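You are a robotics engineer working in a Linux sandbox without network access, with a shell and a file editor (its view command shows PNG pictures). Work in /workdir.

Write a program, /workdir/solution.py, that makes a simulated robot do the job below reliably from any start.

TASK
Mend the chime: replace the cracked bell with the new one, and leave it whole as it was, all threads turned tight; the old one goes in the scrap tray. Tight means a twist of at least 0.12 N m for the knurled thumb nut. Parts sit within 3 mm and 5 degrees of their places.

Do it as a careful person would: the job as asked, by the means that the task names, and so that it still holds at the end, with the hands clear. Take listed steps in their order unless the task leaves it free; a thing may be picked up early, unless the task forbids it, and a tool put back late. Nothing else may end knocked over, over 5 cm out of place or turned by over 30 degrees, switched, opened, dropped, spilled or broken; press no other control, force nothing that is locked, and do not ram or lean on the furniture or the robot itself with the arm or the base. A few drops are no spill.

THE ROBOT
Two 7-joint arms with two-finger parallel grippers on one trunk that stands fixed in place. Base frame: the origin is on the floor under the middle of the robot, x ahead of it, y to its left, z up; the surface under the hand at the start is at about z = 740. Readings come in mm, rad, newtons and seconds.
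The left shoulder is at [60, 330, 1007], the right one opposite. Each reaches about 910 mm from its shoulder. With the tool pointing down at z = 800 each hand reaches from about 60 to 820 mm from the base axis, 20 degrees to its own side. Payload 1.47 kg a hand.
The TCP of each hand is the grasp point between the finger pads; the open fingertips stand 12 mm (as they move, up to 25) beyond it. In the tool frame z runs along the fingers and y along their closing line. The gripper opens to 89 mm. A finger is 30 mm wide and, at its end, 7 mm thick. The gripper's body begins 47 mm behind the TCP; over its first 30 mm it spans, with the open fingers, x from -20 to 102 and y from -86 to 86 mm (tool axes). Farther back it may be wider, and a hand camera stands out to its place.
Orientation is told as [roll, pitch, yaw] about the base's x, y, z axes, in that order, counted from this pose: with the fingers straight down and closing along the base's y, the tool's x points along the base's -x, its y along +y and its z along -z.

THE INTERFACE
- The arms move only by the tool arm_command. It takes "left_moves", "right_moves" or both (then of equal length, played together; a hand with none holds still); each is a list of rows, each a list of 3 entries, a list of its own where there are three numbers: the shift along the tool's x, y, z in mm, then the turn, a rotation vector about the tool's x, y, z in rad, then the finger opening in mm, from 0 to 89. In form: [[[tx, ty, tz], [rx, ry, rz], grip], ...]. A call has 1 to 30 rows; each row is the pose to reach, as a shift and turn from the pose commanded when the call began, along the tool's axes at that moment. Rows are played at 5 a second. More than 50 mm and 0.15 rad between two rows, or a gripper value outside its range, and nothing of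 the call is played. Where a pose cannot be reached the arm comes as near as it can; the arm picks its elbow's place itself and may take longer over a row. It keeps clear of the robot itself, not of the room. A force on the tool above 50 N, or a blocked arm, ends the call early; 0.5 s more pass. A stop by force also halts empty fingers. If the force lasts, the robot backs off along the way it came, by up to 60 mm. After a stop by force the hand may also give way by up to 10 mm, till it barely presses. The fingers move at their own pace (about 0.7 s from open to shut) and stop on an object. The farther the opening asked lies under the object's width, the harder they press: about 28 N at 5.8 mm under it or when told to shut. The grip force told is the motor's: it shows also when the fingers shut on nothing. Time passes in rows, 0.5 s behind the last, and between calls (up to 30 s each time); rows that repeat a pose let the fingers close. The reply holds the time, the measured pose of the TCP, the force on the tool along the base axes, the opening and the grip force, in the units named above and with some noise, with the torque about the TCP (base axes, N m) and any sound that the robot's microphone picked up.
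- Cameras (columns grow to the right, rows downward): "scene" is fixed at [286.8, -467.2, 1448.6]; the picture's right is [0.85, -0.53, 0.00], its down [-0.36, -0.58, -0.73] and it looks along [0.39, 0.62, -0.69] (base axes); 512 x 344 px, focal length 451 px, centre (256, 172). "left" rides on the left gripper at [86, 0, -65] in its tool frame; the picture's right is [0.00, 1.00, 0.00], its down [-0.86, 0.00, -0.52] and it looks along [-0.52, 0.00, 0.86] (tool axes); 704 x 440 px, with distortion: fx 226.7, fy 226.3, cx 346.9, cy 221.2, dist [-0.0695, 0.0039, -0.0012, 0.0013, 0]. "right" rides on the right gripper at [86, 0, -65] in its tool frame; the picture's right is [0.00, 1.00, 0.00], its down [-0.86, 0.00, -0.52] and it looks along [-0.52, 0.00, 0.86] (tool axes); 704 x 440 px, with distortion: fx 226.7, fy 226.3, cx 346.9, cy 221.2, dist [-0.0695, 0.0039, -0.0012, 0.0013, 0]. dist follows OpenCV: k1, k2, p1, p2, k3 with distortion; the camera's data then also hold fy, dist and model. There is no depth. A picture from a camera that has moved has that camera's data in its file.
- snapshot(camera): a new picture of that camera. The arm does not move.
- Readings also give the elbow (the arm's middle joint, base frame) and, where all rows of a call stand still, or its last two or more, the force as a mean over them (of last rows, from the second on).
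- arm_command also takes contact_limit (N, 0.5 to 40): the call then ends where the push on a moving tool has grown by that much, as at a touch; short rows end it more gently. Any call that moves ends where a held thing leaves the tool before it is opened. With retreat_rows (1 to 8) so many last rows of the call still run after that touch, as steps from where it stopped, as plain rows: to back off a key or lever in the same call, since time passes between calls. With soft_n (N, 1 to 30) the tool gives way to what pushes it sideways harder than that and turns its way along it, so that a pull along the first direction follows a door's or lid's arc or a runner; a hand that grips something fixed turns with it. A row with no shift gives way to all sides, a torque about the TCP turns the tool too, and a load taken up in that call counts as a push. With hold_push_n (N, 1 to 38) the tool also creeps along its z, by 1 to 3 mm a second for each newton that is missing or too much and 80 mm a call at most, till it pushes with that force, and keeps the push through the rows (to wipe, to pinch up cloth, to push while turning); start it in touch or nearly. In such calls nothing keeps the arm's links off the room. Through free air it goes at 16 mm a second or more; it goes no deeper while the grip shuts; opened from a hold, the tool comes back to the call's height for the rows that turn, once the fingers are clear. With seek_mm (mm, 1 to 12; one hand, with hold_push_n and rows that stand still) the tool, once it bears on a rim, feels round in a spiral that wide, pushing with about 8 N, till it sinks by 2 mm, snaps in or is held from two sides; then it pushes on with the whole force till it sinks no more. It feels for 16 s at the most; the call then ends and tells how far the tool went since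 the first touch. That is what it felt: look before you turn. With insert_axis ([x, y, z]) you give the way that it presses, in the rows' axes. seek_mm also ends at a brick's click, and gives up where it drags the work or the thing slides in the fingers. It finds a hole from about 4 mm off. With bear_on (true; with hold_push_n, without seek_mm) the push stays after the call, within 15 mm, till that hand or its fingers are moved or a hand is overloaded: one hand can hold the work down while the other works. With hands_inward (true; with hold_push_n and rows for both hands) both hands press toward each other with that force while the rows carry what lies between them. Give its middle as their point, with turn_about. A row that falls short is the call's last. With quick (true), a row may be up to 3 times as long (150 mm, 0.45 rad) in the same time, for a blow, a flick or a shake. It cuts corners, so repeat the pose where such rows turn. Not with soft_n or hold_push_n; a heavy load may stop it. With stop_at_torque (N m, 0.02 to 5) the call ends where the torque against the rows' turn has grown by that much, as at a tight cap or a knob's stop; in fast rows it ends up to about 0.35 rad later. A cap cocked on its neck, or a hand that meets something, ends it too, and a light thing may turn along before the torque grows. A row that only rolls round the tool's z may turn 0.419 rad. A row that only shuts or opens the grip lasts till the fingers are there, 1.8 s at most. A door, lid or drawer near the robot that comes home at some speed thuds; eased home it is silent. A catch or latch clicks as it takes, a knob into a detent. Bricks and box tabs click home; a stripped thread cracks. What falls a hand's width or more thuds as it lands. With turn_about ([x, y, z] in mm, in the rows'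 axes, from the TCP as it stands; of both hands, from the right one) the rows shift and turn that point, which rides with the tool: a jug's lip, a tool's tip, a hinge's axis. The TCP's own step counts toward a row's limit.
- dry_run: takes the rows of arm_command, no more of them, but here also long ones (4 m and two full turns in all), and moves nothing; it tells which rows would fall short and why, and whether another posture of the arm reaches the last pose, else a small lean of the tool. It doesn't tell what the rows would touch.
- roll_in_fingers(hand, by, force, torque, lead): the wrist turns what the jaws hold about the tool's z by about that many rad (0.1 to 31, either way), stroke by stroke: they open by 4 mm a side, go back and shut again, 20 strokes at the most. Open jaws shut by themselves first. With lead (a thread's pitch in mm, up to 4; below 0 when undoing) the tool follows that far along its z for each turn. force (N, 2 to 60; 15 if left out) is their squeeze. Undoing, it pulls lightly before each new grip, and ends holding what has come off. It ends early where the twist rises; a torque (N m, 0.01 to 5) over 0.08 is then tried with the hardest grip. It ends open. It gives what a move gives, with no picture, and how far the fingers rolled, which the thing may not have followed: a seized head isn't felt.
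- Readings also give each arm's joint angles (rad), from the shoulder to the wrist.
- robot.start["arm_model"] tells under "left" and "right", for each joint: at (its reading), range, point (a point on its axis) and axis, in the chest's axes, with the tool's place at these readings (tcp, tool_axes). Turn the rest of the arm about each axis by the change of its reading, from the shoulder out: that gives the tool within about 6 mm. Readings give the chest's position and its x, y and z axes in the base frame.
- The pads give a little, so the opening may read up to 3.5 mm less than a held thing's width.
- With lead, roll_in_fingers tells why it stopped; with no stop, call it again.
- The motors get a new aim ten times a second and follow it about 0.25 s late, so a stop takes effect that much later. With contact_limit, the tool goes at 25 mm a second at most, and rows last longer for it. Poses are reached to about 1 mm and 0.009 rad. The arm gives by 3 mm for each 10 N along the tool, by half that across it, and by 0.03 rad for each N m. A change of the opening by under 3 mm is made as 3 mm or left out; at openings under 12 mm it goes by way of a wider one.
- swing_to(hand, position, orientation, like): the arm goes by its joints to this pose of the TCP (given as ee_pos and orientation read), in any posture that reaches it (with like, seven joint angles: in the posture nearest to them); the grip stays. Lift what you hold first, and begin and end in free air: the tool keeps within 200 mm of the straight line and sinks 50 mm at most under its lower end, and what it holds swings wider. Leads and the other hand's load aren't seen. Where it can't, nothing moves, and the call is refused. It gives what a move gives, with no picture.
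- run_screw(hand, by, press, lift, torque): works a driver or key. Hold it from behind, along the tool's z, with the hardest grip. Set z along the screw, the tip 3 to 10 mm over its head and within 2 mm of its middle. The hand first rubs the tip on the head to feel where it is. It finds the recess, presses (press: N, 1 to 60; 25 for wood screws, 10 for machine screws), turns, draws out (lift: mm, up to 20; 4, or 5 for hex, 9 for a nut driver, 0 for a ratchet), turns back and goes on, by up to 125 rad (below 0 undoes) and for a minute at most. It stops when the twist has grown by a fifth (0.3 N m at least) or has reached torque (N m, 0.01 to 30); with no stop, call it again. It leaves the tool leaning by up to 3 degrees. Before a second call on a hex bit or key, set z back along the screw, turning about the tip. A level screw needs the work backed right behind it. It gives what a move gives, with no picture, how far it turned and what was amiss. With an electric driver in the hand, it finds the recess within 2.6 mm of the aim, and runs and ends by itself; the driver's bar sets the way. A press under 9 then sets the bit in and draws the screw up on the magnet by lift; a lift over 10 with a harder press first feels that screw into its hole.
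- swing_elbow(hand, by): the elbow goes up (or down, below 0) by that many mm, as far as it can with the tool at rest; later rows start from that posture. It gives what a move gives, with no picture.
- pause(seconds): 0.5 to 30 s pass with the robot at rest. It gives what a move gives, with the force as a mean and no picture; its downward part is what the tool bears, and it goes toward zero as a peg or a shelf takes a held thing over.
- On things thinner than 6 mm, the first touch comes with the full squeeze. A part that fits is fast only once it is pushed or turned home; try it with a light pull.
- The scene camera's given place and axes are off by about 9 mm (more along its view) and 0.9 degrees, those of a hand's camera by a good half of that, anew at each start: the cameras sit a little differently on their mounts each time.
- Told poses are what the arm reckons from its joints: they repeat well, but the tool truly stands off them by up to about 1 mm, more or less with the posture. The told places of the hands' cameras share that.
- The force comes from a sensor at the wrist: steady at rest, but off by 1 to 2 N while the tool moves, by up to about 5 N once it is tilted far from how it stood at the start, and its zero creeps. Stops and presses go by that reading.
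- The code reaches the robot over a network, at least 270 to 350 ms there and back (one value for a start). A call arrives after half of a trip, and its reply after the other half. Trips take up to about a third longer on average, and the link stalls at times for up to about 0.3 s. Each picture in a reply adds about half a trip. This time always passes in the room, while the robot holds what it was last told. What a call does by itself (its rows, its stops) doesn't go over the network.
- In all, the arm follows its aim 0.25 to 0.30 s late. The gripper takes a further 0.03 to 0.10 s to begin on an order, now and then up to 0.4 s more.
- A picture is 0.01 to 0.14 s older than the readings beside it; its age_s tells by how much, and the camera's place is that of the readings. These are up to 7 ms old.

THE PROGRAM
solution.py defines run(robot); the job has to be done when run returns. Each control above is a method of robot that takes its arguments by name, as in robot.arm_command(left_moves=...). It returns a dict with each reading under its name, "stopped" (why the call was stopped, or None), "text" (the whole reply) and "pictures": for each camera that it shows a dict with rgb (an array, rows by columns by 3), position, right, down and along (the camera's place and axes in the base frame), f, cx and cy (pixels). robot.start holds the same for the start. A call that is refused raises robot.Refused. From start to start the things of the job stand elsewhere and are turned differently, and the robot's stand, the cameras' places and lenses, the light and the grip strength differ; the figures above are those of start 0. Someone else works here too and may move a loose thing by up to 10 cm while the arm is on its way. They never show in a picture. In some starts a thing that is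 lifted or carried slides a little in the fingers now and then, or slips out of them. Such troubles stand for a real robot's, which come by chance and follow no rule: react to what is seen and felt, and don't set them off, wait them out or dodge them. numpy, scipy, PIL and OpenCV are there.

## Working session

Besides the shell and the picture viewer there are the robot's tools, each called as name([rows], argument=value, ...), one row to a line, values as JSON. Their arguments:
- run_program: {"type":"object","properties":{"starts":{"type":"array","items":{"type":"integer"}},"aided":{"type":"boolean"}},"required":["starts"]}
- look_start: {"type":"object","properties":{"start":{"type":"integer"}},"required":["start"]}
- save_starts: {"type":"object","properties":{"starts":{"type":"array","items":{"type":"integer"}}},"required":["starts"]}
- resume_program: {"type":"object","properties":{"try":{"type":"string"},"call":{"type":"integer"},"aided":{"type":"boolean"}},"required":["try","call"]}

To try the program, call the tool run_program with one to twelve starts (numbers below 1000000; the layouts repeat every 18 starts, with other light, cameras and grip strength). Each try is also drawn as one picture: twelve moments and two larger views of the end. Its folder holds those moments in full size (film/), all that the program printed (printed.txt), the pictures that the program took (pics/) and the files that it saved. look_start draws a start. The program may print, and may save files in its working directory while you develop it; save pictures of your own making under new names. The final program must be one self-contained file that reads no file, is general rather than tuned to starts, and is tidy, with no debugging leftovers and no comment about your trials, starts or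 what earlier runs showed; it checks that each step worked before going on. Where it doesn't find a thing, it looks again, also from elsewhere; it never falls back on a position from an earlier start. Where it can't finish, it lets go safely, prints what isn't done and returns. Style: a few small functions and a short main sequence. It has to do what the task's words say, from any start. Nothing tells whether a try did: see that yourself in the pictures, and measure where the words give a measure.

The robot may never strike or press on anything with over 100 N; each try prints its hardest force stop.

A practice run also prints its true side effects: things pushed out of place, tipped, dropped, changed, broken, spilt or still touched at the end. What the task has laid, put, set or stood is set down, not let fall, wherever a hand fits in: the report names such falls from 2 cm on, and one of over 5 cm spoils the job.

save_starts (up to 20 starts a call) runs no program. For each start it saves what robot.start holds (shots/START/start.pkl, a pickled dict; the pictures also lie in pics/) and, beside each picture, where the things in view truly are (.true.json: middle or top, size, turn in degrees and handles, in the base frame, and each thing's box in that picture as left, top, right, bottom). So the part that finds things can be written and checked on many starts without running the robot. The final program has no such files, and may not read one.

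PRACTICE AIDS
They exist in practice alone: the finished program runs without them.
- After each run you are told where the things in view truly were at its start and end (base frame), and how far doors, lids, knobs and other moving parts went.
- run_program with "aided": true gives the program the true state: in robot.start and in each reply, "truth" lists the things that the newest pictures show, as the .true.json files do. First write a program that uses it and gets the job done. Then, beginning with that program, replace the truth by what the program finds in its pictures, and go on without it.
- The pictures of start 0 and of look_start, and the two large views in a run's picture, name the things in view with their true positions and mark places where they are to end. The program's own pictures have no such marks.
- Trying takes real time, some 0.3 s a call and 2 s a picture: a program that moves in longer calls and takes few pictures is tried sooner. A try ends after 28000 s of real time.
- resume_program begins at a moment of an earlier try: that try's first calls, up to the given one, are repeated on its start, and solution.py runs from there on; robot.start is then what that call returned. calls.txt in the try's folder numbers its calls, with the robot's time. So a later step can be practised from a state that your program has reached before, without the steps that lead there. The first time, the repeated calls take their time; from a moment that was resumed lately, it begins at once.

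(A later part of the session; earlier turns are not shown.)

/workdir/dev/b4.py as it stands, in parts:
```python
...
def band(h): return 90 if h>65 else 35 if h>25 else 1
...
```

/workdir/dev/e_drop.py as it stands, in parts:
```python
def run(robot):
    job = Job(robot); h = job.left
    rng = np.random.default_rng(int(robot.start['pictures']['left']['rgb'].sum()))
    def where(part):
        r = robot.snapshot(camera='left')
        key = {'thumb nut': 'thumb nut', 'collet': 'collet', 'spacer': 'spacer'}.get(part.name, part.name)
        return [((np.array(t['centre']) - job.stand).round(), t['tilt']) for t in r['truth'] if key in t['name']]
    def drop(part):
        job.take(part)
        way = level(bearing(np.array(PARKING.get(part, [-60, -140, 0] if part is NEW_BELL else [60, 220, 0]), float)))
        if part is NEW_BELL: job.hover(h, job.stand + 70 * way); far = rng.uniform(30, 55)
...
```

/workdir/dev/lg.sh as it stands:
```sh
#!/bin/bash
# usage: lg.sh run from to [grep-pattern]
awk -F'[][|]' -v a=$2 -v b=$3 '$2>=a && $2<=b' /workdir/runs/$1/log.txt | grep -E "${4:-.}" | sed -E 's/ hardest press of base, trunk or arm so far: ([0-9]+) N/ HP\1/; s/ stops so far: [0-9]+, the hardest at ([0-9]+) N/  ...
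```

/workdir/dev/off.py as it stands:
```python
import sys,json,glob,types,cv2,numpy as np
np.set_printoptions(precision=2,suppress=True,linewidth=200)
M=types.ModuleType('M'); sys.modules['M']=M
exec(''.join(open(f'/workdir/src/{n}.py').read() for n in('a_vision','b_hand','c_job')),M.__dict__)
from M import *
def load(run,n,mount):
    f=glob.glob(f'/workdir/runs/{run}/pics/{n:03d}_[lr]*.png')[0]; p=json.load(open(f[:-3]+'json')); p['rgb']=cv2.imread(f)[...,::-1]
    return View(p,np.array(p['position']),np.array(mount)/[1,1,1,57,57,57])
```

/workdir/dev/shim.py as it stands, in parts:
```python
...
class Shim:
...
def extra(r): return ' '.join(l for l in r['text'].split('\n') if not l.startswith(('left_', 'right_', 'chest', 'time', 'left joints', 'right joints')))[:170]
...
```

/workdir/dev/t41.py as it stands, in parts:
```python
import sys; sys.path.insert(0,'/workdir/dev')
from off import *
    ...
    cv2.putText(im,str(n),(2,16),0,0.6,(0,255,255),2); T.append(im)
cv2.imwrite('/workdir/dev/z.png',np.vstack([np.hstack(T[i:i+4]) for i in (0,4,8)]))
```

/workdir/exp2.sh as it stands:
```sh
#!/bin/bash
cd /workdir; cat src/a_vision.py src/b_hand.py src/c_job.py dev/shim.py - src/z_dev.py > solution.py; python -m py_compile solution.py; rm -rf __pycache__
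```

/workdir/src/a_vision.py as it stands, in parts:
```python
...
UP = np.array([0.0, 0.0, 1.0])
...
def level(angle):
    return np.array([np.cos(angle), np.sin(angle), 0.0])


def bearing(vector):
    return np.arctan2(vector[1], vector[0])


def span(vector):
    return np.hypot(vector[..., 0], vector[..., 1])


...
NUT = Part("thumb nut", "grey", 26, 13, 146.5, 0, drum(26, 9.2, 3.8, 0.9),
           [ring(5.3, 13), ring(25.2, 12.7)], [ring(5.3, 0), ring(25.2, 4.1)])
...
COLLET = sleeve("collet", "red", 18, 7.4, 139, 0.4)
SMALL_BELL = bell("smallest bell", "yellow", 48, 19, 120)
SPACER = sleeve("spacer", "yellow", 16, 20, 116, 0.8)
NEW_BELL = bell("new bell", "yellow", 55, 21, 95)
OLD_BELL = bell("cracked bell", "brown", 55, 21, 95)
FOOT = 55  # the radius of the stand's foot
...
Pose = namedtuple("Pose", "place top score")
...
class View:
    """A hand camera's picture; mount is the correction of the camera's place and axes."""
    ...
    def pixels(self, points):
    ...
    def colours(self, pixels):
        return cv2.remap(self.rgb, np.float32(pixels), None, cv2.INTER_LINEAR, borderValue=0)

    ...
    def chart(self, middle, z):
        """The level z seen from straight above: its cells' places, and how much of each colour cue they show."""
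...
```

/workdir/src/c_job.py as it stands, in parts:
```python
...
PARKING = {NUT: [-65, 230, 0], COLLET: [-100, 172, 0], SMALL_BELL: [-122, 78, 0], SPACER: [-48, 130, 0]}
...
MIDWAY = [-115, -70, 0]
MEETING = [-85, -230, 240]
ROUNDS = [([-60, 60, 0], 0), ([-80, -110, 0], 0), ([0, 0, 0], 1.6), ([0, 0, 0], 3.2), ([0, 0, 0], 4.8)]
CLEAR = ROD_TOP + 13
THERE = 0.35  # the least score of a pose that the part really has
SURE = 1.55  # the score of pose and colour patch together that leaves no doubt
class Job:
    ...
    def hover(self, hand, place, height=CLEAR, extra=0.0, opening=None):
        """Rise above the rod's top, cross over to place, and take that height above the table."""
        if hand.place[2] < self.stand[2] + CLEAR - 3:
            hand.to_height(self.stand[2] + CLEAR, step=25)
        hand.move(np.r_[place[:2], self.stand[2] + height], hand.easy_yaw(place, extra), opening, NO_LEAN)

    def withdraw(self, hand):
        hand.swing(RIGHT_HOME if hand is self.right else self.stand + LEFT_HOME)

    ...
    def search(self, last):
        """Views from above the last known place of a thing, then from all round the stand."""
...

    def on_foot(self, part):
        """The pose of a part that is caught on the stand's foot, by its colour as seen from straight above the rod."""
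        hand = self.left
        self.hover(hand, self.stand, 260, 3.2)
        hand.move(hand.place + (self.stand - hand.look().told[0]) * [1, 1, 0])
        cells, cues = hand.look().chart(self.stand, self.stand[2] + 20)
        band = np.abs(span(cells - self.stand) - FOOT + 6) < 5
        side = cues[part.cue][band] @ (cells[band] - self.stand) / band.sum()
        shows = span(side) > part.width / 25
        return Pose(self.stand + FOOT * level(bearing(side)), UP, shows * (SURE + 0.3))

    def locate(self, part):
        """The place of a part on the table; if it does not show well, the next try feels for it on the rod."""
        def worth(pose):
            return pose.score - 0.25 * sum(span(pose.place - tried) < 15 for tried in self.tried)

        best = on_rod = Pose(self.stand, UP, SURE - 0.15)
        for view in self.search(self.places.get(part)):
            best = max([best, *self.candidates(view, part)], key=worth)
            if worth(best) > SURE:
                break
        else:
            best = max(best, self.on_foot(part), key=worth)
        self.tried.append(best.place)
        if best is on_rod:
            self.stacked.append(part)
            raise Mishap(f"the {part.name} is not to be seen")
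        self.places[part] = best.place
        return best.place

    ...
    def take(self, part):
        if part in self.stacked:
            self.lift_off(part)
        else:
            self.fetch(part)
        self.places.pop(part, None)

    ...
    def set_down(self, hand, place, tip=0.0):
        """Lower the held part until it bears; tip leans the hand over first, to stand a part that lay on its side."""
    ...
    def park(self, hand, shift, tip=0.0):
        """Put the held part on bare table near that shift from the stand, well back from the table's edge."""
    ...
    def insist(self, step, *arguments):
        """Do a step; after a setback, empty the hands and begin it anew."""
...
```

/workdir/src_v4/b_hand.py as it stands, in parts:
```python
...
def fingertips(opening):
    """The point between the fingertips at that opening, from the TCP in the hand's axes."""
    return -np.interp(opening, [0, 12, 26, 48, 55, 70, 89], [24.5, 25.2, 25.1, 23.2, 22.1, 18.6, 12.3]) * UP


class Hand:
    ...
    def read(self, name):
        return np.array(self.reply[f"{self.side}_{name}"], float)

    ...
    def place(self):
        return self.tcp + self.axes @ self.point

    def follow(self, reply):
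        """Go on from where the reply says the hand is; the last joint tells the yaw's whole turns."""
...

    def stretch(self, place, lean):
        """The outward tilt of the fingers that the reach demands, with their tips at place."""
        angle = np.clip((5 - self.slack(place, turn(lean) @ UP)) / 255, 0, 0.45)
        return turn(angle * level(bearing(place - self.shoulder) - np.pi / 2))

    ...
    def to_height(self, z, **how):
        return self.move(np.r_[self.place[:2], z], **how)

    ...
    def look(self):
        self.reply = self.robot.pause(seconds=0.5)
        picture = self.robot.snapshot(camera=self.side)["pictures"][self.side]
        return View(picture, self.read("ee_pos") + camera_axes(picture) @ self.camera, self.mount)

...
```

View /workdir/runs/056_start4006/film.png

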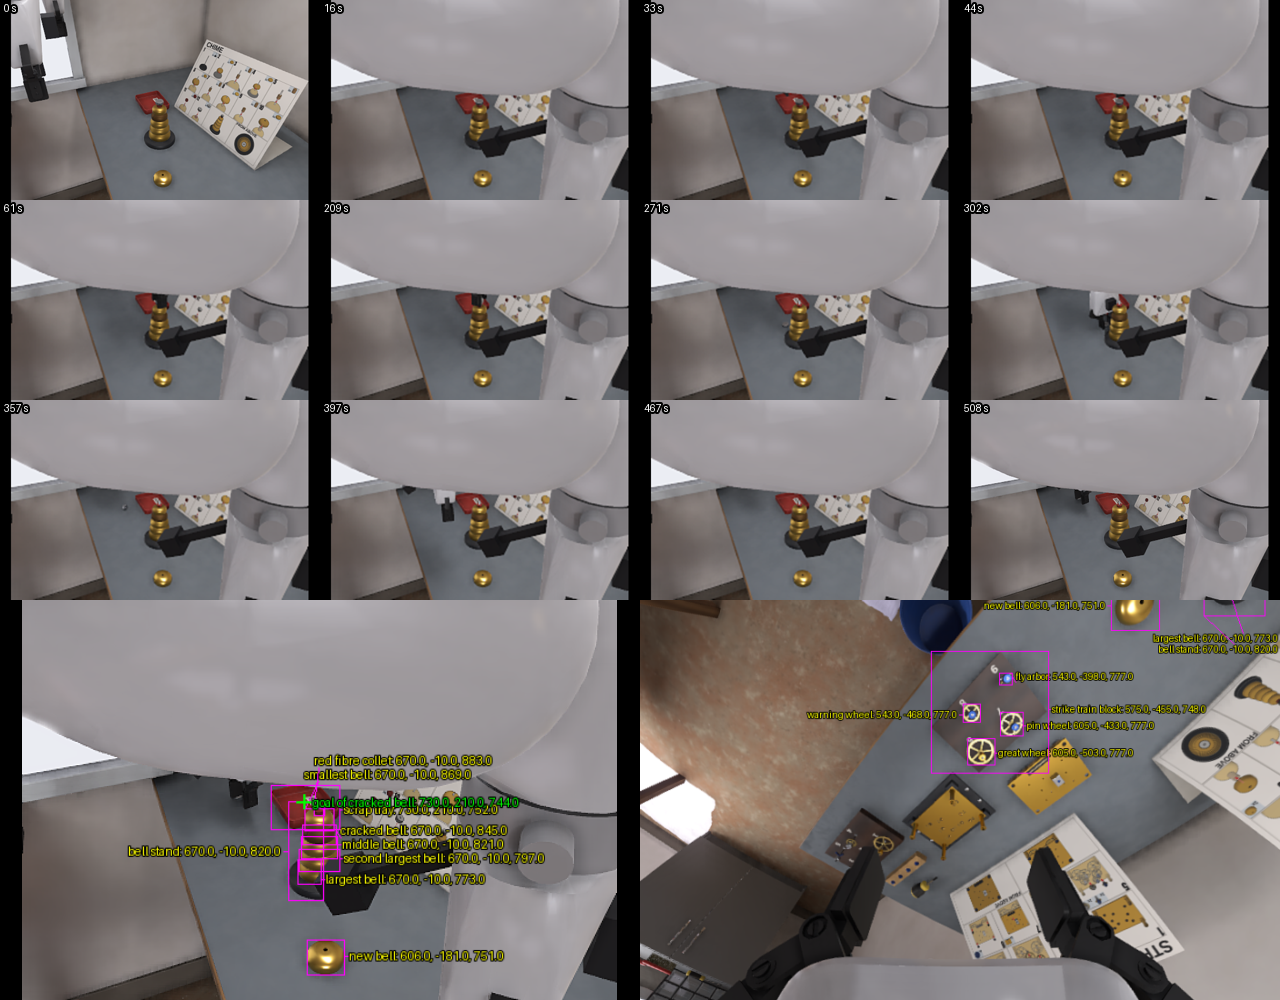

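```bash
cd /workdir && ls runs/*/log.txt | wc -l; ls runs/*/log.txt | cut -d/ -f2 | cut -d_ -f1 | sort | uniq -c | tr '\n' ' '; echo; python - <<'EOF'
import re,glob,collections
rows=[]
for f in sorted(glob.glob('runs/*/log.txt')):
    t=open(f).read()
    m=re.search(r'mv l \S*lift_off>settle\S* \[\s*([-\d.]+)\s+([-\d.]+)',t)
    if not m: continue
    sx,sy=float(m[1]),float(m[2])
    best=(0,)
    for l in t.split('\n'):
        k=re.match(r'\[(\d+)\|\d+\] mv l (\S+) \[\s*([-\d.]+)\s+([-\d.]+)\s+([-\d.]+)\s*\].* el (-?\d+)',l)
        if k and int(k[1])>3 and int(k[6])>best[0]: best=(int(k[6]),k[1],k[2][-40:],float(k[3]),float(k[4]),float(k[5]),'leant' in l)
    if best[0]: rows.append((round(sy,-1),round(sx,-1),best,f.split('/')[1]))
for r in sorted(rows,key=lambda r:(r[0],-r[2][0])):
    print(r[0],r[1],*r[2],r[3])
EOF
```

```text
102
      1 012       4 013       4 014       8 016       1 023       1 024       1 028       1 029       1 030       8 031      10 032       1 033       1 034       1 035       1 036       1 037       8 038      12 039       7 041       1 042       2 044       1 045       1 046       1 047      12 048       1 051       1 052       1 053       1 055       8 056 
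-10.0 670.0 373 158 again>park>set_down>release>move 603.9 215.7 766.6 True 056_start4006
-10.0 670.0 342 293 t_on>take>fetch>locate>search>hover>move 605.0 219.8 938.1 False 048_start129
-10.0 670.0 342 49 again>park>set_down>move 603.4 219.9 785.8 False 056_start4004
-10.0 670.0 341 51 take_off>park>set_down>move 603.7 219.6 785.8 False 048_start127
-10.0 670.0 341 50 take_off>park>set_down>to_height>move 604.8 220.0 811.2 False 048_start134
-10.0 670.0 341 50 take_off>park>set_down>move 605.1 220.4 786.0 False 048_start136
-10.0 670.0 339 68 take_off>park>set_down>to_height>move 599.1 180.7 809.5 False 031_start55
-10.0 670.0 339 71 take_off>park>set_down>to_height>move 598.2 184.5 811.4 False 031_start57
-10.0 670.0 339 70 take_off>park>set_down>to_height>move 599.0 181.4 809.2 False 038_start55
-10.0 670.0 339 74 take_off>park>set_down>to_height>move 599.9 183.9 811.7 False 044_start1016
-10.0 670.0 338 72 take_off>park>set_down>to_height>move 600.1 179.7 811.2 False 016_start44
-10.0 670.0 338 69 take_off>park>set_down>move 598.4 180.2 783.9 False 032_start55
-10.0 670.0 338 70 take_off>park>set_down>move 600.2 181.5 785.3 False 032_start64
-10.0 670.0 338 262 take>fetch>pick_up>descend>lower_to>move 600.7 181.2 798.6 False 038_start75
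-10.0 670.0 338 70 take_off>park>set_down>move 600.0 181.8 784.2 False 039_start80
-10.0 670.0 337 70 take_off>park>set_down>move 599.1 180.2 785.6 False 031_start62
-10.0 670.0 337 67 take_off>park>set_down>move 600.1 180.7 785.5 False 038_start73
-10.0 670.0 337 73 take_off>park>set_down>to_height>move 599.3 179.7 811.0 False 039_start82
-10.0 670.0 331 91 take_off>park>set_down>to_height>move 586.8 152.8 810.1 False 012_start21
-10.0 670.0 330 92 take_off>park>set_down>to_height>move 598.3 147.6 808.9 False 014_start44
-10.0 670.0 329 129 take_off>scrap>set_down>move 733.4 213.6 787.2 False 013_start19
-10.0 670.0 329 112 take_off>park>set_down>to_height>move 528.4 146.2 810.7 False 014_start19
-10.0 670.0 329 131 take_off>scrap>set_down>move 732.7 212.2 787.6 False 014_start39
-10.0 670.0 328 131 take_off>scrap>set_down>move 732.4 211.0 787.1 False 014_start46
40.0 620.0 371 368 withdraw>swing 471.9 324.2 1056.3 False 032_start67
40.0 620.0 353 165 scrap>set_down>move 682.2 260.2 787.0 False 039_start79
40.0 620.0 352 313 put_on>take>fetch>pick_up>settle>move 556.3 272.0 765.2 False 048_start128
40.0 620.0 351 132 take_off>scrap>set_down>move 681.7 261.6 786.1 False 016_start48
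40.0 620.0 351 132 take_off>scrap>set_down>move 682.5 261.7 785.9 False 016_start53
40.0 620.0 351 166 scrap>set_down>to_height>move 683.1 259.9 767.7 False 032_start66
40.0 620.0 350 174 take_off>scrap>set_down>move 683.7 261.7 787.0 False 016_start49
40.0 620.0 350 162 take_off>scrap>set_down>move 681.4 259.9 786.4 False 016_start50
40.0 620.0 350 132 take_off>scrap>set_down>move 682.6 261.3 786.8 False 016_start51
40.0 620.0 350 131 take_off>scrap>set_down>move 682.2 261.7 785.4 False 016_start54
40.0 620.0 350 169 scrap>set_down>to_height>move 683.4 261.8 766.7 False 031_start59
40.0 620.0 350 156 scrap>set_down>move 683.9 262.6 787.0 False 031_start60
40.0 620.0 350 135 scrap>set_down>release>move 683.5 261.3 767.3 False 031_start61
40.0 620.0 350 131 scrap>set_down>move 682.4 261.8 786.8 False 032_start68
40.0 620.0 350 132 scrap>set_down>to_height>move 683.6 260.8 767.6 False 038_start67
40.0 620.0 350 133 scrap>set_down>release>move 684.0 261.9 767.2 False 038_start72
40.0 620.0 350 136 scrap>set_down>to_height>move 684.4 261.6 767.8 False 039_start85
40.0 620.0 350 134 scrap>set_down>to_height>move 681.8 261.7 812.1 False 039_start87
40.0 620.0 349 136 scrap>set_down>to_height>move 684.1 260.1 767.3 False 031_start58
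40.0 620.0 349 134 scrap>set_down>move 681.8 262.4 786.3 False 032_start69
40.0 620.0 349 133 scrap>set_down>move 682.1 262.8 786.9 False 032_start71
40.0 620.0 349 133 scrap>set_down>move 683.2 262.2 785.6 False 038_start74
40.0 620.0 349 133 scrap>set_down>move 682.3 260.3 786.5 False 038_start76
40.0 620.0 349 131 scrap>set_down>move 682.8 262.1 785.6 False 039_start77
40.0 620.0 349 133 scrap>set_down>move 683.5 261.7 785.8 False 039_start78
40.0 620.0 349 136 scrap>set_down>to_height>move 683.6 262.2 768.1 False 039_start86
40.0 620.0 349 139 scrap>set_down>move 683.3 261.6 785.9 False 044_start1023
40.0 620.0 348 132 take_off>scrap>set_down>to_height>move 679.8 264.0 811.0 False 013_start22
40.0 620.0 346 136 scrap>set_down>move 682.8 261.5 787.0 False 048_start126
40.0 620.0 346 306 put_on>take>fetch>pick_up>lower_to>move 557.3 272.7 765.3 False 048_start130
40.0 620.0 346 139 scrap>set_down>move 681.7 261.2 786.8 False 048_start131
40.0 620.0 345 67 ain>take>fetch>pick_up>grasp>settle>move 573.2 211.9 775.2 False 056_start4002
40.0 620.0 342 134 scrap>set_down>move 683.3 261.8 786.1 False 048_start125
40.0 620.0 342 135 scrap>set_down>move 681.9 262.1 786.1 False 048_start133
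40.0 620.0 333 137 scrap>set_down>move 683.0 263.7 784.6 False 048_start132
40.0 620.0 332 205 withdraw>swing 519.3 260.0 1061.3 False 047_start1023
40.0 620.0 328 401 withdraw>swing 519.9 260.8 1060.2 False 046_start1023
40.0 620.0 327 48 drop>hover>move 590.3 146.7 938.0 False 056_start4001
40.0 620.0 327 521 withdraw>swing 519.1 260.8 1058.7 False 056_start4003
40.0 620.0 326 74 _off>take>fetch>turn_over>withdraw>swing 520.1 259.6 1070.2 False 031_start56
40.0 620.0 326 147 withdraw>swing 519.7 260.4 1059.7 False 056_start4000
40.0 620.0 325 72 _off>take>fetch>turn_over>withdraw>swing 519.5 260.2 1070.4 False 039_start84
90.0 720.0 397 380 take>fetch>pick_up>descend>lower_to>move 646.2 349.4 796.3 False 036_start52
90.0 720.0 382 50 take_off>park>set_down>release>move 654.7 320.8 766.5 False 048_start135
90.0 720.0 382 53 again>park>set_down>to_height>move 654.8 319.4 767.3 False 056_start4005
90.0 720.0 373 96 take_off>park>set_down>to_height>move 649.1 281.1 765.7 False 016_start52
90.0 720.0 372 70 take_off>park>set_down>move 649.6 279.1 786.7 False 039_start81
90.0 720.0 371 70 take_off>park>set_down>move 650.0 282.1 786.1 False 039_start88
90.0 670.0 369 282 let_go>park>set_down>to_height>move 599.5 283.7 764.8 False 032_start65
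90.0 670.0 367 267 put_on>take>fetch>pick_up>shut_on>move 601.3 277.7 765.6 False 039_start83
90.0 670.0 362 133 take_off>scrap>set_down>move 732.3 311.5 785.7 False 013_start29
90.0 670.0 359 51 again>park>set_down>to_height>move 605.9 320.0 766.2 False 056_start4007
90.0 720.0 356 266 take>fetch>pick_up>descend>lower_to>move 650.1 281.5 799.0 False 032_start63
90.0 720.0 353 53 take_off>park>set_down>to_height>move 649.3 219.1 766.1 False 041_start99
90.0 720.0 352 52 take_off>park>set_down>move 648.1 220.4 787.6 False 041_start1006
90.0 720.0 352 54 take_off>park>set_down>move 649.1 219.9 785.9 False 041_start124
90.0 720.0 352 49 take_off>park>set_down>move 648.8 219.7 784.9 False 041_start63
90.0 720.0 352 53 take_off>park>set_down>move 649.4 221.0 784.6 False 041_start70
90.0 720.0 349 76 take_off>park>set_down>to_height>move 649.7 220.7 765.5 False 041_start106
90.0 720.0 346 46 take_off>park>hover>move 650.6 220.1 938.1 False 041_start117
90.0 720.0 341 330 take>fetch>pick_up>descend>lower_to>move 649.8 282.4 799.6 False 032_start70
90.0 720.0 340 321 put_on>take>fetch>pick_up>settle>move 644.7 282.3 765.0 False 038_start70
90.0 720.0 308 165 take_off>scrap>set_down>to_height>move 783.3 314.0 812.4 False 013_start27
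```

```bash
cd /workdir && cat > dev/t42.py <<'EOF'
import pickle,glob,sys,numpy as np
np.set_printoptions(precision=2,suppress=True,linewidth=200)
for f in sorted(glob.glob(f'runs/{sys.argv[1]}/s[0-9]*.pkl'))[:int(sys.argv[2])]:
    r=pickle.load(open(f,'rb'))['reading']
    if r is None: continue
    p=np.array(r['left_ee_pos']); e=np.array(r['left_elbow']); s=np.array([60,330,1007])
    d=(p-s)[:2]; d/=np.linalg.norm(d); off=d[0]*(e-s)[1]-d[1]*(e-s)[0]
    print(f.split('/')[-1][:22].ljust(22),f"{r['time']:.0f}",p.round(),e.round(),f'out {off:.0f}',np.array(r['left_joint angles']))
EOF
python dev/t42.py 056_start4006 40; grep -n "swing_elbow" -r dev/*.py src* | head
```

```text
s001_find_stand.pkl    6 [ 600.  120. 1050.] [ 206.  279. 1261.] out 5 [ 0.31  0.37  0.08  1.32 -0.03  1.45 -2.68]
s002_calibrate.pkl     11 [672.  -8. 996.] [ 287.  211. 1157.] out 5 [ 0.46  0.86  0.12  0.71 -0.1   1.47 -2.66]
s003_calibrate.pkl     22 [674.  -9. 956.] [ 286.  183. 1133.] out -20 [ 0.66  0.97 -0.45  0.67  0.37  1.5   1.9 ]
s004_calibrate.pkl     28 [674.  -9. 945.] [ 288.  189. 1135.] out -13 [ 0.61  0.95 -0.28  0.7   0.23  1.47  0.34]
s005_calibrate.pkl     33 [674.  -9. 946.] [ 295.  197. 1133.] out -3 [ 0.52  0.96 -0.05  0.67  0.04  1.48 -1.1 ]
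s006_calibrate.pkl     38 [674.  -9. 926.] [ 302.  202. 1122.] out 5 [ 0.47  1.    0.11  0.66 -0.09  1.48 -2.66]
s007_over_stand.pkl    57 [670.  -9. 937.] [ 300.  202. 1129.] out 5 [ 0.47  0.97  0.12  0.67 -0.1   1.49 -2.66]
s008_note_hold.pkl     246 [670. -10. 926.] [ 293.  185. 1123.] out -13 [ 0.61  1.   -0.28  0.67  0.24  1.49  2.81]
s009_drop.pkl          264 [640.  97. 938.] [ 267.  302. 1220.] out 52 [ 0.    0.62  0.54  1.35 -0.32  1.26 -2.51]
s010_drop.pkl          264 [640.  97. 938.] [ 267.  302. 1220.] out 52 [ 0.    0.62  0.54  1.35 -0.32  1.26 -2.51]
s011_search.pkl        268 [640.  97. 938.] [ 266.  302. 1220.] out 51 [ 0.    0.62  0.54  1.35 -0.32  1.26 -2.51]
s012_grasp_yaw.pkl     271 [649.  77. 937.] [ 279.  291. 1205.] out 51 [ 0.06  0.69  0.54  1.24 -0.34  1.3  -2.51]
s013_descend.pkl       287 [650.  78. 854.] [ 259.  214. 1196.] out -28 [ 0.58  0.71 -0.25  1.38  0.19  1.08  2.01]
s014_descend.pkl       293 [650.  78. 799.] [ 270.  208. 1178.] out -30 [ 0.58  0.79 -0.24  1.41  0.21  0.97  2.  ]
s015_grasp.pkl         297 [651.  78. 765.] [ 279.  203. 1164.] out -31 [ 0.57  0.84 -0.23  1.42  0.22  0.9   1.99]
s016_note_hold.pkl     304 [651.  76. 766.] [ 279.  203. 1163.] out -30 [ 0.57  0.84 -0.23  1.42  0.22  0.91  1.99]
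s017_search.pkl        319 [629. 146. 939.] [ 242.  316. 1242.] out 43 [-0.05  0.5   0.47  1.51 -0.23  1.19 -2.55]
s018_search.pkl        324 [ 609.   51. 1025.] [ 250.  279. 1230.] out 40 [ 0.13  0.56  0.53  1.17 -0.27  1.47 -2.55]
s019_grasp_yaw.pkl     328 [613. 216. 938.] [ 212.  334. 1263.] out 35 [-0.17  0.37  0.44  1.68 -0.17  1.13 -2.58]
s020_descend.pkl       336 [613. 215. 855.] [ 237.  337. 1246.] out 43 [-0.16  0.47  0.42  1.79 -0.23  0.93 -2.54]
s021_descend.pkl       342 [614. 214. 800.] [ 259.  337. 1228.] out 48 [-0.14  0.56  0.39  1.82 -0.28  0.81 -2.5 ]
s022_grasp_yaw.pkl     347 [605. 210. 937.] [ 207.  333. 1266.] out 34 [-0.18  0.35  0.46  1.71 -0.17  1.12 -2.57]
s023_descend.pkl       363 [610. 222. 855.] [ 221.  279. 1252.] out -19 [ 0.37  0.43 -0.2   1.82  0.11  0.9   2.1 ]
s024_descend.pkl       369 [610. 219. 800.] [ 241.  271. 1236.] out -22 [ 0.37  0.52 -0.18  1.85  0.13  0.78  2.09]
s025_grasp.pkl         374 [611. 223. 766.] [ 256.  268. 1222.] out -24 [ 0.35  0.59 -0.17  1.86  0.15  0.71  2.06]
s026_park.pkl          397 [545. -76. 939.] [ 264.  244. 1206.] out 65 [ 0.25  0.7   0.69  1.28 -0.43  1.31 -2.45]
s027_set_down.pkl      419 [539. -68. 794.] [ 226.  131. 1154.] out -47 [ 0.93  0.88 -0.27  2.18 -0.02 -1.05  0.22]
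s028_search.pkl        430 [554. -81. 938.] [ 278.  245. 1192.] out 74 [ 0.21  0.77  0.79  1.22 -0.53  1.36 -2.42]
s029_grasp_yaw.pkl     434 [542. -72. 938.] [ 270.  258. 1205.] out 79 [ 0.16  0.71  0.81  1.32 -0.52  1.31 -2.41]
s030_descend.pkl       442 [542. -72. 855.] [ 287.  258. 1186.] out 90 [ 0.16  0.79  0.76  1.44 -0.57  1.13 -2.37]
s031_descend.pkl       448 [542. -72. 799.] [ 299.  253. 1167.] out 94 [ 0.17  0.87  0.72  1.48 -0.62  1.03 -2.34]
s032_grasp.pkl         452 [542. -72. 766.] [ 307.  249. 1153.] out 96 [ 0.19  0.92  0.69  1.48 -0.65  0.97 -2.33]
s033_note_hold.pkl     460 [543. -72. 765.] [ 307.  249. 1153.] out 96 [ 0.19  0.92  0.69  1.48 -0.65  0.97 -2.33]
s034_park.pkl          468 [603. 220. 938.] [ 209.  361. 1263.] out 60 [-0.44  0.39  0.75  1.73 -0.3   1.13 -2.49]
s035_search.pkl        487 [ 609.   51. 1025.] [ 262.  296. 1223.] out 61 [-0.01  0.62  0.78  1.17 -0.43  1.5  -2.47]
s036_grasp_yaw.pkl     492 [604. 219. 937.] [ 209.  359. 1263.] out 58 [-0.42  0.39  0.73  1.73 -0.29  1.13 -2.5 ]
s037_descend.pkl       500 [604. 220. 854.] [ 236.  366. 1244.] out 70 [-0.39  0.5   0.67  1.83 -0.38  0.94 -2.44]
s038_descend.pkl       506 [605. 218. 801.] [ 259.  372. 1225.] out 81 [-0.36  0.6   0.64  1.85 -0.48  0.84 -2.38]
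```

```bash
cd /workdir && cat > dev/e_elbow.py <<'EOF'
def run(robot):
    robot = Shim(robot); job = Job(robot); h = job.left
    job.stand = np.array([669.5, -10., 739.5]); h.opening = 0; h.load = NUT; h.grip = 26; h.point = fingertips(26) - UP
    def show(tag):
        e = h.read('elbow') - h.shoulder; out = np.cross(level(bearing(h.tcp - h.shoulder)), e)[2]
        print(tag, h.reply['time'], h.read('ee_pos'), h.read('orientation'), 'el', h.read('elbow'), f'out {out:.0f}', h.read('joint angles'), 'w', h.read('width'), extra(h.reply))
    show('start')
    for by in (10, 30, 30):
        try: h.follow(robot.swing_elbow(hand='left', by=by)); show(f'by {by}')
        except robot.Refused as e: print('refused', e)
    job.hover(h, [604, 220, 0]); show('hover')
    h.to_height(760, step=25); show('low')
    job.hover(h, [610, 303, 0]); show('hover far')
    h.to_height(800, step=10); show('low far')
    job.hover(h, [640, 80, 0], extra=4.5); show('wound')
    job.hover(h, [640, 80, 0]); show('unwound')
    h.follow(robot.swing_elbow(hand='left', by=30)); show('by 30')
    job.hover(h, job.stand, extra=4.5); show('wound')
    job.hover(h, job.stand); show('unwound')
    h.follow(robot.swing_elbow(hand='left', by=30)); show('by 30')
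    job.park(h, PARKING[NUT]); show('parked')
EOF
./exp2.sh < dev/e_elbow.py
```

```text
(no output)
```

resume_program(try="056_start4006", call=152, aided=true)

```text
start 4006: the program ran to its end; ended at 544 s after 32 calls; force stops 0; side effects: none; picture: runs/057_start4006/film.png
truly, at the start (base frame, mm): largest bell middle [670.0, -10.0, 773.0], turned -90.0 degrees; second largest bell middle [670.0, -10.0, 797.0], turned -90.0 degrees; middle bell middle [670.0, -10.0, 821.0], turned -90.0 degrees; new bell middle [606.0, -181.0, 751.0], turned -55.0 degrees; smallest bell middle [670.0, -10.0, 869.0], turned -90.0 degrees; red fibre collet middle [670.0, -10.0, 883.0], turned -90.0 degrees; knurled thumb nut middle [670.0, -10.0, 893.0], turned -90.0 degrees; cracked bell middle [670.0, -10.0, 845.0], turned -90.0 degrees; scrap top [730.0, 210.0, 744.0], turned -90.0 degrees; fly arbor middle [543.0, -398.0, 777.0], turned -90.0 degrees
truly, at the end (base frame, mm): largest bell middle [670.0, -10.0, 773.0], turned -90.0 degrees; second largest bell middle [670.0, -10.0, 797.0], turned -90.0 degrees; middle bell middle [670.0, -10.0, 821.0], turned -90.0 degrees; new bell middle [606.0, -181.0, 751.0], turned -55.0 degrees; smallest bell middle [670.0, -10.0, 869.0], turned -89.0 degrees; red fibre collet middle [670.0, -10.0, 883.0], turned -89.0 degrees; knurled thumb nut middle [606.0, 220.0, 746.0], turned -136.0 degrees; cracked bell middle [670.0, -10.0, 845.0], turned -90.0 degrees; scrap top [730.0, 210.0, 744.0], turned -90.0 degrees; scrap tray middle [730.0, 210.0, 752.0], turned -90.0 degrees; bell stand middle [670.0, -10.0, 820.0], turned -90.0 degrees; warning wheel middle [543.0, -468.0, 777.0],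 turned -90.0 degrees; great wheel middle [605.0, -503.0, 777.0], turned -90.0 degrees; pin wheel middle [605.0, -433.0, 777.0], turned -90.0 degrees; fly arbor middle [543.0, -398.0, 777.0], turned -90.0 degrees; strike train block middle [575.0, -455.0, 748.0], turned -90.0 degrees
start 468.0 [603.4 220.6 938.4] [ 0.   -0.    0.25] el [ 209.   361.  1263.2] out 60 [-0.44  0.39  0.75  1.73 -0.3   1.13 -2.49] w 25.9 
by 10 470.4 [603.5 220.8 938.5] [ 0.   -0.    0.25] el [ 202.8  340.1 1268.1] out 38 [-0.26  0.34  0.53  1.74 -0.19  1.11 -2.56] w 25.9 
by 30 471.6 [603.5 220.7 938.4] [ 0.   -0.    0.25] el [ 202.8  340.1 1268.1] out 38 [-0.26  0.34  0.53  1.74 -0.19  1.11 -2.56] w 25.9 left hand out of reach, approached as far as the arm can: row 1
by 30 472.8 [603.5 220.7 938.4] [ 0.   -0.    0.25] el [ 202.8  340.1 1268.1] out 38 [-0.26  0.34  0.53  1.74 -0.19  1.11 -2.56] w 25.9 left hand out of reach, approached as far as the arm can: row 1
hover 474.1 [604.3 220.4 939.2] [-0.    0.    0.25] el [ 203.9  341.  1267.1] out 39 [-0.26  0.35  0.53  1.73 -0.19  1.12 -2.56] w 25.9 
low 476.5 [603.8 219.  785.9] [-0.    0.    0.25] el [ 259.1  348.1 1226.9] out 57 [-0.2   0.57  0.45  1.87 -0.34  0.77 -2.47] w 25.9 
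hover far 480.9 [610.3 303.1 938.8] [-0.   0.   0.4] el [ 196.9  357.  1269.9] out 34 [-0.36  0.32  0.47  1.75 -0.16  1.11 -2.59] w 25.9 
low far 484.4 [609.9 300.1 826.5] [-0.   0.   0.4] el [ 234.   367.1 1245.9] out 46 [-0.33  0.47  0.42  1.88 -0.25  0.84 -2.52] w 25.9 the left forearm leant on something, up to 18 N
wound 496.2 [640.4  79.7 938.9] [ 0.   -0.   -1.74] el [ 247.   243.2 1221.9] out -6 [ 0.45  0.59 -0.06  1.31  0.04  1.24  1.79] w 25.9 
unwound 505.2 [640.5  80.4 939. ] [-0.    0.    0.05] el [ 279.   306.  1207.9] out 65 [-0.04  0.69  0.67  1.29 -0.42  1.3  -2.47] w 25.9 
by 30 506.5 [640.5  80.2 939.2] [-0.    0.    0.05] el [ 273.9  299.1 1210.9] out 56 [ 0.01  0.66  0.59  1.29 -0.36  1.29 -2.5 ] w 25.9 left hand out of reach, approached as far as the arm can: row 1
wound 516.0 [668.9  -9.4 938.8] [ 0.01 -0.   -1.85] el [ 294.   192.1 1130. ] out -6 [ 0.56  0.97 -0.14  0.67  0.12  1.49  1.76] w 25.9 
unwound 524.9 [668.9 -10.5 937.9] [-0.   -0.01 -0.06] el [ 307.9  213.  1123. ] out 19 [ 0.36  1.01  0.45  0.65 -0.38  1.52 -2.58] w 25.9 
by 30 526.1 [669.  -10.3 938.4] [-0.   -0.01 -0.06] el [ 308.1  213.  1124.2] out 19 [ 0.36  1.01  0.45  0.65 -0.38  1.52 -2.58] w 25.9 left hand out of reach, approached as far as the arm can: row 1
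parked 543.3 [605.2 220.1 810.8] [ 0.   -0.    0.25] el [ 247.9  341.1 1238. ] out 48 [-0.17  0.52  0.41  1.86 -0.28  0.81 -2.51] w 37.7
```

```bash
cd /workdir && cat > dev/t43.py <<'EOF'
import sys,pickle; sys.path.insert(0,'/workdir/dev')
from off import *
T=[]
for run in sorted(glob.glob('runs/05[56]_*')):
    fs=sorted(glob.glob(run+'/s*_on_foot.pkl'))[1::2][:2]
    for f in fs:
        r=pickle.load(open(f,'rb')); p=r['pictures']['left']; v=View(p,np.array(p['position']),r['mount'][0])
        st=np.array([t['centre'] for t in r['truth'] if 'cracked' in t['name']][0],float); st[2]=740
        cells,cues=v.chart(st,760); band=np.abs(span(cells-st)-FOOT+6)<5; out=[]
        for c in ('yellow','brown','red','grey'):
            w=cues[c][band]; side=w@(cells[band]-st)/band.sum(); out.append(f'{c} {span(side):.1f} conc {span(side)/49/max(w.mean(),1e-6):.2f}')
        print(f[5:],(v.told[0]-st).round(),*out,sep=' | ')
        if f==fs[0]:
            im=v.colours(v.pixels(cells))[180:300,180:300]; T.append(cv2.resize(np.uint8(im)[...,::-1],(200,200)))
cv2.imwrite('dev/z.png',np.hstack(T))
EOF
python dev/t43.py; W=170 dev/lg.sh 056_start4000 70 82 'clear_foot'
```

```text
055_start3002/s011_on_foot.pkl | [  2.  -2. 350.] | yellow 6.5 conc 0.69 | brown 0.4 conc 0.20 | red 0.1 conc 0.08 | grey 6.9 conc 0.63
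056_start4000/s018_on_foot.pkl | [  1.  -3. 351.] | yellow 0.4 conc 0.35 | brown 0.4 conc 0.39 | red 0.2 conc 0.10 | grey 6.9 conc 0.31
056_start4000/s026_on_foot.pkl | [  2.  -3. 350.] | yellow 0.5 conc 0.37 | brown 0.4 conc 0.43 | red 0.3 conc 0.16 | grey 7.1 conc 0.33
056_start4001/s018_on_foot.pkl | [ -0.   0. 350.] | yellow 0.4 conc 0.29 | brown 0.4 conc 0.34 | red 0.3 conc 0.15 | grey 10.9 conc 0.43
056_start4001/s026_on_foot.pkl | [ -1.   0. 350.] | yellow 0.6 conc 0.34 | brown 0.5 conc 0.40 | red 0.6 conc 0.24 | grey 11.1 conc 0.43
056_start4002/s049_on_foot.pkl | [ -3.  -2. 349.] | yellow 0.6 conc 0.41 | brown 0.6 conc 0.42 | red 0.4 conc 0.22 | grey 9.2 conc 0.50
056_start4002/s058_on_foot.pkl | [ -2.  -2. 348.] | yellow 0.6 conc 0.35 | brown 0.6 conc 0.35 | red 0.3 conc 0.17 | grey 8.9 conc 0.47
056_start4003/s051_on_foot.pkl | [  2.   1. 351.] | yellow 2.2 conc 0.71 | brown 2.2 conc 0.72 | red 0.3 conc 0.14 | grey 9.6 conc 0.32
056_start4004/s024_on_foot.pkl | [ 12.  -6. 348.] | yellow 0.6 conc 0.45 | brown 0.6 conc 0.48 | red 0.2 conc 0.12 | grey 9.4 conc 0.30
056_start4004/s033_on_foot.pkl | [ 12.  -5. 348.] | yellow 0.7 conc 0.50 | brown 0.6 conc 0.52 | red 0.1 conc 0.07 | grey 9.2 conc 0.30
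056_start4005/s052_on_foot.pkl | [ 14. -10. 350.] | yellow 0.5 conc 0.38 | brown 0.5 conc 0.39 | red 0.4 conc 0.21 | grey 7.2 conc 0.22
056_start4005/s061_on_foot.pkl | [ 11.  -8. 351.] | yellow 0.6 conc 0.46 | brown 0.6 conc 0.46 | red 0.4 conc 0.22 | grey 8.0 conc 0.25
056_start4007/s026_on_foot.pkl | [ -1.  -2. 349.] | yellow 0.3 conc 0.23 | brown 0.3 conc 0.24 | red 0.2 conc 0.11 | grey 7.9 conc 0.28
056_start4007/s035_on_foot.pkl | [ -0.  -2. 347.] | yellow 0.3 conc 0.25 | brown 0.3 conc 0.25 | red 0.1 conc 0.05 | grey 7.6 conc 0.26
[76|308] mv l again>take>fetch>clear_foot>hover [640.6 -10.8 938.1] [-0. 0.01 1.97] F [-0.2 -0.3 0.7] w 41.6 gf 0.2 el 223
[77|310] mv l again>take>fetch>clear_foot [640.3 -15.2 937.5] [-0.08 -0.15 1.98] F [-0.3 0. 0.1] w 41.6 gf 0.0 el 181
[78|317] mv l again>take>fetch>clear_foot>lower_to [643.1 -16.5 789.9] [-0.03 -0.23 1.97] F [-0.1 0.1 0.8] w 41.6 gf 0.0 el 172
[79|318] mv l again>take>fetch>clear_foot>lower_to [642.9 -16.7 774.9] [-0.03 -0.23 1.97] F [-0.1 -0.1 0.6] w 41.6 gf 0.0 el 171
[80|320] mv l again>take>fetch>clear_foot>shut_on [642.5 -16.7 775.3] [-0.02 -0.23 1.97] F [-0.8 0.2 1.4] w 0.0 gf 23.1 el 171
[81|322] mv l again>take>fetch>clear_foot>shut_on [642.6 -16.1 774.8] [-0.02 -0.22 1.97] F [0. 0.2 0.5] w 42.1 gf 0.2 el 174
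[81|322] MISHAP again>take>fetch>clear_foot>shut_on the fingers missed the thumb nut
```

View /workdir/dev/z.png

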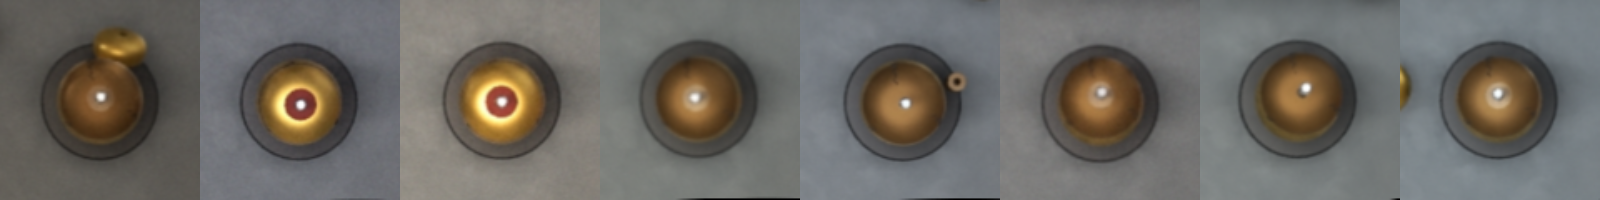

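```bash
cd /workdir && python - <<'EOF'
p='src/c_job.py'; s=open(p).read()
a=s.index('    def on_foot(self, part):'); b=s.index('    def locate(self, part):')
s=s[:a]+'''    def on_foot(self, part):
        """The pose of a part that is caught on the stand's grey foot, by its colour as seen from straight above."""
        self.hover(self.left, self.stand + CAMERA_OVER_ROD, 260, 3.2)
        cells, cues = self.left.look().chart(self.stand, self.stand[2] + 20)
        band = np.abs(span(cells - self.stand) - FOOT + 6) < 5
        side = cues[part.cue][band] @ (cells[band] - self.stand) / band.sum()
        shows = span(side) > 1.2 and part.cue != "grey"
        return Pose(self.stand + FOOT * level(bearing(side)), UP, shows * (SURE + 0.3))

'''+s[b:]
s=s.replace('''MEETING = [-85, -230, 240]
''','''MEETING = [-85, -230, 240]
CAMERA_OVER_ROD = [-86, 0, 0]
''')
s=s.replace('''        """Rise above the rod's top, cross over to place, and take that height above the table."""
        if hand.place[2]''','''        """Rise above the rod's top, cross over to place, and take that height above the table."""
        if hand is self.left and not hand.load and hand.elbow_drift() > 30:
            self.withdraw(hand)
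        if hand.place[2]''')
open(p,'w').write(s)
p='src/b_hand.py'; s=open(p).read()
s=s.replace('''    def stretch(self, place, lean):
''','''    def elbow_drift(self):
        """How far the wrist's turns have swung the elbow out sideways, where it could meet a wall."""
        return self.sign * (self.read("elbow") - self.shoulder) @ level(bearing(self.tcp - self.shoulder) + np.pi / 2)

    def stretch(self, place, lean):
''')
open(p,'w').write(s)
EOF
diff -r src_v4 src | grep -c '^[<>]'; awk 'length>120' src/*.py
cat > dev/e_elbow2.py <<'EOF'
def run(robot):
    robot = Shim(robot); job = Job(robot); h = job.left
    f = sorted(__import__('glob').glob('/workdir/runs/056_start4006/s027*.pkl'))[0]
    h.mount = pickle.load(open(f, 'rb'))['mount'][0]
    job.stand = np.array([669.5, -10., 739.5]); h.opening = 38; h.lean = h.leaning
    job.stacked = [OLD_BELL, SPACER, SMALL_BELL, COLLET]
    job.places = {NUT: np.array([543, -73, 739.5]), NEW_BELL: np.array([606, -181, 739.5])}
    job.insist(job.take_off, NUT)
    job.take(NUT); job.hover(h, [610, 315, 0]); job.set_down(h, np.array([610, 315, 739.5]))
    job.hover(h, job.stand, extra=4.8); job.hover(h, job.stand + [-50, 50, 0])
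    job.places[NUT] = job.stand + PARKING[NUT]
    job.insist(job.take_off, NUT)
    job.withdraw(h)
EOF
./exp2.sh < dev/e_elbow2.py
```

```text
37
def _where(): return '>'.join(f.name for f in _tb.extract_stack() if f.name not in ('run', 'call', 'wrap', '_where', 'insist', '<module>', '<lambda>', '<genexpr>', '__init__') and 'solution' in f.filename)
                _S['n'] += 1; _pk.dump(dict(r, reading=_S['last'], mount=[h.mount for h in _S['hands']], point=[h.point for h in _S['hands']]), open(f"s{_S['n']:03d}_{(['x', 'x'] + _where().split('>'))[-2]}.pkl", 'wb')); _say('pic', _S['n'], _where(), *[f"{t['name'][:9]}{[round(c) for c in t['centre']]}t{t['tilt']}" for t in r.get('truth', []) if 'centre' in t and t['centre'][2] < 770 and 'tray' not in t['name'] and t['centre'][1] > -330])
            extra = [l.replace("; the commanded pose now lies on the row's line, as far along as the tool got", '').replace('the force on the tool changed by as much as was asked', 'touch') for l in r['text'].split('\n') if not l.startswith(('left_', 'right_', 'chest', 'time', 'left joints', 'right joints'))]
            if name != 'pause' or extra: _say('mv', side[0], _where(), np.array(r[side+'_ee_pos']), np.array(r[side+'_orientation']), 'F', F, 'w', r[side+'_width'], 'gf', r[side+'_gripper_force'], 'el', round(r[side+'_elbow'][1]), *extra)
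    if not _S.get('quiet'): _say('fit', _where().rsplit('>', 1)[0], o.place, 'd', o.place-place, f'tilt {o.tilt:.1f} m {o.match:.2f}', f"c {o.contrast:.2f}", *([o.mount*[1,1,1,57,57,57]] if k.get('mount') else []))
    o = _lp(s, view); _say('HOLD', s.load.name, 'point', s.point, *[f'{f.place} t{f.tilt:.1f} m{f.match:.2f}' for f in o]); return o
    _S['quiet'] = True; o = _sight(*a); _S['quiet'] = False; _say('sight', _where().rsplit('>', 1)[0], a[1].name, o.place, o.top, f'{o.score:.2f}'); return o
    if not q: _say('pose', _where().split('>')[-2 - ('listcomp' in _where())], a[1].name, o.place, o.top, f'{o.score:.2f}')
```

resume_program(try="056_start4006", call=126, aided=true)

```text
start 4006: the program crashed; ended at 519 s after 56 calls; force stops 0; side effects: none; picture: runs/058_start4006/film.png
truly, at the start (base frame, mm): largest bell middle [670.0, -10.0, 773.0], turned -90.0 degrees; second largest bell middle [670.0, -10.0, 797.0], turned -90.0 degrees; middle bell middle [670.0, -10.0, 821.0], turned -90.0 degrees; new bell middle [606.0, -181.0, 751.0], turned -55.0 degrees; smallest bell middle [670.0, -10.0, 869.0], turned -90.0 degrees; red fibre collet middle [670.0, -10.0, 883.0], turned -90.0 degrees; knurled thumb nut middle [670.0, -10.0, 893.0], turned -90.0 degrees; cracked bell middle [670.0, -10.0, 845.0], turned -90.0 degrees; scrap top [730.0, 210.0, 744.0], turned -90.0 degrees; fly arbor middle [543.0, -398.0, 777.0], turned -90.0 degrees
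truly, at the end (base frame, mm): largest bell middle [670.0, -10.0, 773.0], turned -90.0 degrees; second largest bell middle [670.0, -10.0, 797.0], turned -90.0 degrees; middle bell middle [670.0, -10.0, 821.0], turned -90.0 degrees; new bell middle [606.0, -181.0, 751.0], turned -55.0 degrees; smallest bell middle [670.0, -10.0, 869.0], turned -89.0 degrees; red fibre collet middle [670.0, -10.0, 883.0], turned -89.0 degrees; knurled thumb nut middle [612.0, 305.0, 746.0], turned -127.0 degrees; cracked bell middle [670.0, -10.0, 845.0], turned -90.0 degrees; scrap top [730.0, 210.0, 744.0], turned -90.0 degrees; scrap tray middle [730.0, 210.0, 752.0], turned -90.0 degrees; bell stand middle [670.0, -10.0, 820.0], turned -90.0 degrees; warning wheel middle [543.0, -468.0, 777.0], turned -90.0 degrees; great wheel middle [605.0, -503.0, 777.0], turned -90.0 degrees; pin wheel middle [605.0, -433.0, 777.0], turned -90.0 degrees; fly arbor middle [543.0, -398.0, 777.0], turned -90.0 degrees; strike train block middle [575.0, -455.0, 748.0], turned -90.0 degrees
[56|518] mishap: the thumb nut is no longer there
Traceback (most recent call last):
  File "solution.py", line 1010, in run
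    _run(_Proxy(robot))
    ~~~~^^^^^^^^^^^^^^^
  File "solution.py", line 953, in run
    job.take(NUT); job.hover(h, [610, 315, 0]); job.set_down(h, np.array([610, 315, 739.5]))
    ~~~~~~~~^^^^^
  File "solution.py", line 803, in take
    self.fetch(part)
    ~~~~~~~~~~^^^^^^
  File "solution.py", line 744, in fetch
    top = self.pick_up(hand, part, place)
  File "solution.py", line 680, in pick_up
    place, top = self.descend(hand, part, place, UP)
                 ~~~~~~~~~~~~^^^^^^^^^^^^^^^^^^^^^^^
  File "solution.py", line 1001, in _descend
    o = _de(s, *a); _say('DESCENDED', a[1].name, *o); return o
  File "solution.py", line 664, in descend
    raise Mishap(f"the {part.name} is no longer there")
<run_path>.Mishap: the thumb nut is no longer there
```

```bash
cd /workdir && python - <<'EOF'
p='dev/e_elbow2.py'; s=open(p).read()
a=s.index("    job.take(NUT); job.hover"); b=s.index("    job.withdraw(h)")
s=s[:a]+"    job.insist(job.take_off, NUT)\n"+s[b:]
open(p,'w').write(s)
EOF
./exp2.sh < dev/e_elbow2.py
```

```text
(no output)
```

resume_program(try="056_start4006", call=126, aided=true)

```text
start 4006: the program ran to its end; ended at 618 s after 116 calls; force stops 0; side effects: none; picture: runs/059_start4006/film.png
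truly, at the start (base frame, mm): largest bell middle [670.0, -10.0, 773.0], turned -90.0 degrees; second largest bell middle [670.0, -10.0, 797.0], turned -90.0 degrees; middle bell middle [670.0, -10.0, 821.0], turned -90.0 degrees; new bell middle [606.0, -181.0, 751.0], turned -55.0 degrees; smallest bell middle [670.0, -10.0, 869.0], turned -90.0 degrees; red fibre collet middle [670.0, -10.0, 883.0], turned -90.0 degrees; knurled thumb nut middle [670.0, -10.0, 893.0], turned -90.0 degrees; cracked bell middle [670.0, -10.0, 845.0], turned -90.0 degrees; scrap top [730.0, 210.0, 744.0], turned -90.0 degrees; fly arbor middle [543.0, -398.0, 777.0], turned -90.0 degrees
truly, at the end (base frame, mm): largest bell middle [670.0, -10.0, 773.0], turned -90.0 degrees; second largest bell middle [670.0, -10.0, 797.0], turned -90.0 degrees; middle bell middle [670.0, -10.0, 821.0], turned -90.0 degrees; new bell middle [606.0, -181.0, 751.0], turned -55.0 degrees; smallest bell middle [670.0, -10.0, 869.0], turned -89.0 degrees; red fibre collet middle [670.0, -10.0, 883.0], turned -89.0 degrees; knurled thumb nut middle [607.0, 220.0, 746.0], turned 150.0 degrees; cracked bell middle [670.0, -10.0, 845.0], turned -90.0 degrees; scrap top [730.0, 210.0, 744.0], turned -90.0 degrees; warning wheel middle [543.0, -468.0, 777.0], turned -90.0 degrees; great wheel middle [605.0, -503.0, 777.0], turned -90.0 degrees; pin wheel middle [605.0, -433.0, 777.0], turned -90.0 degrees; fly arbor middle [543.0, -398.0, 777.0], turned -90.0 degrees; strike train block middle [575.0, -455.0, 748.0], turned -90.0 degrees; front plate with pillars middle [670.0, -660.0, 782.0], turned -90.0 degrees; scrap tray middle [730.0, 210.0, 752.0], turned -90.0 degrees
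[32|477] mishap: stopped in row 6 (left hand): the held thing left the tool; the commanded pose is now the measured one
[80|553] mishap: the thumb nut is no longer there
```

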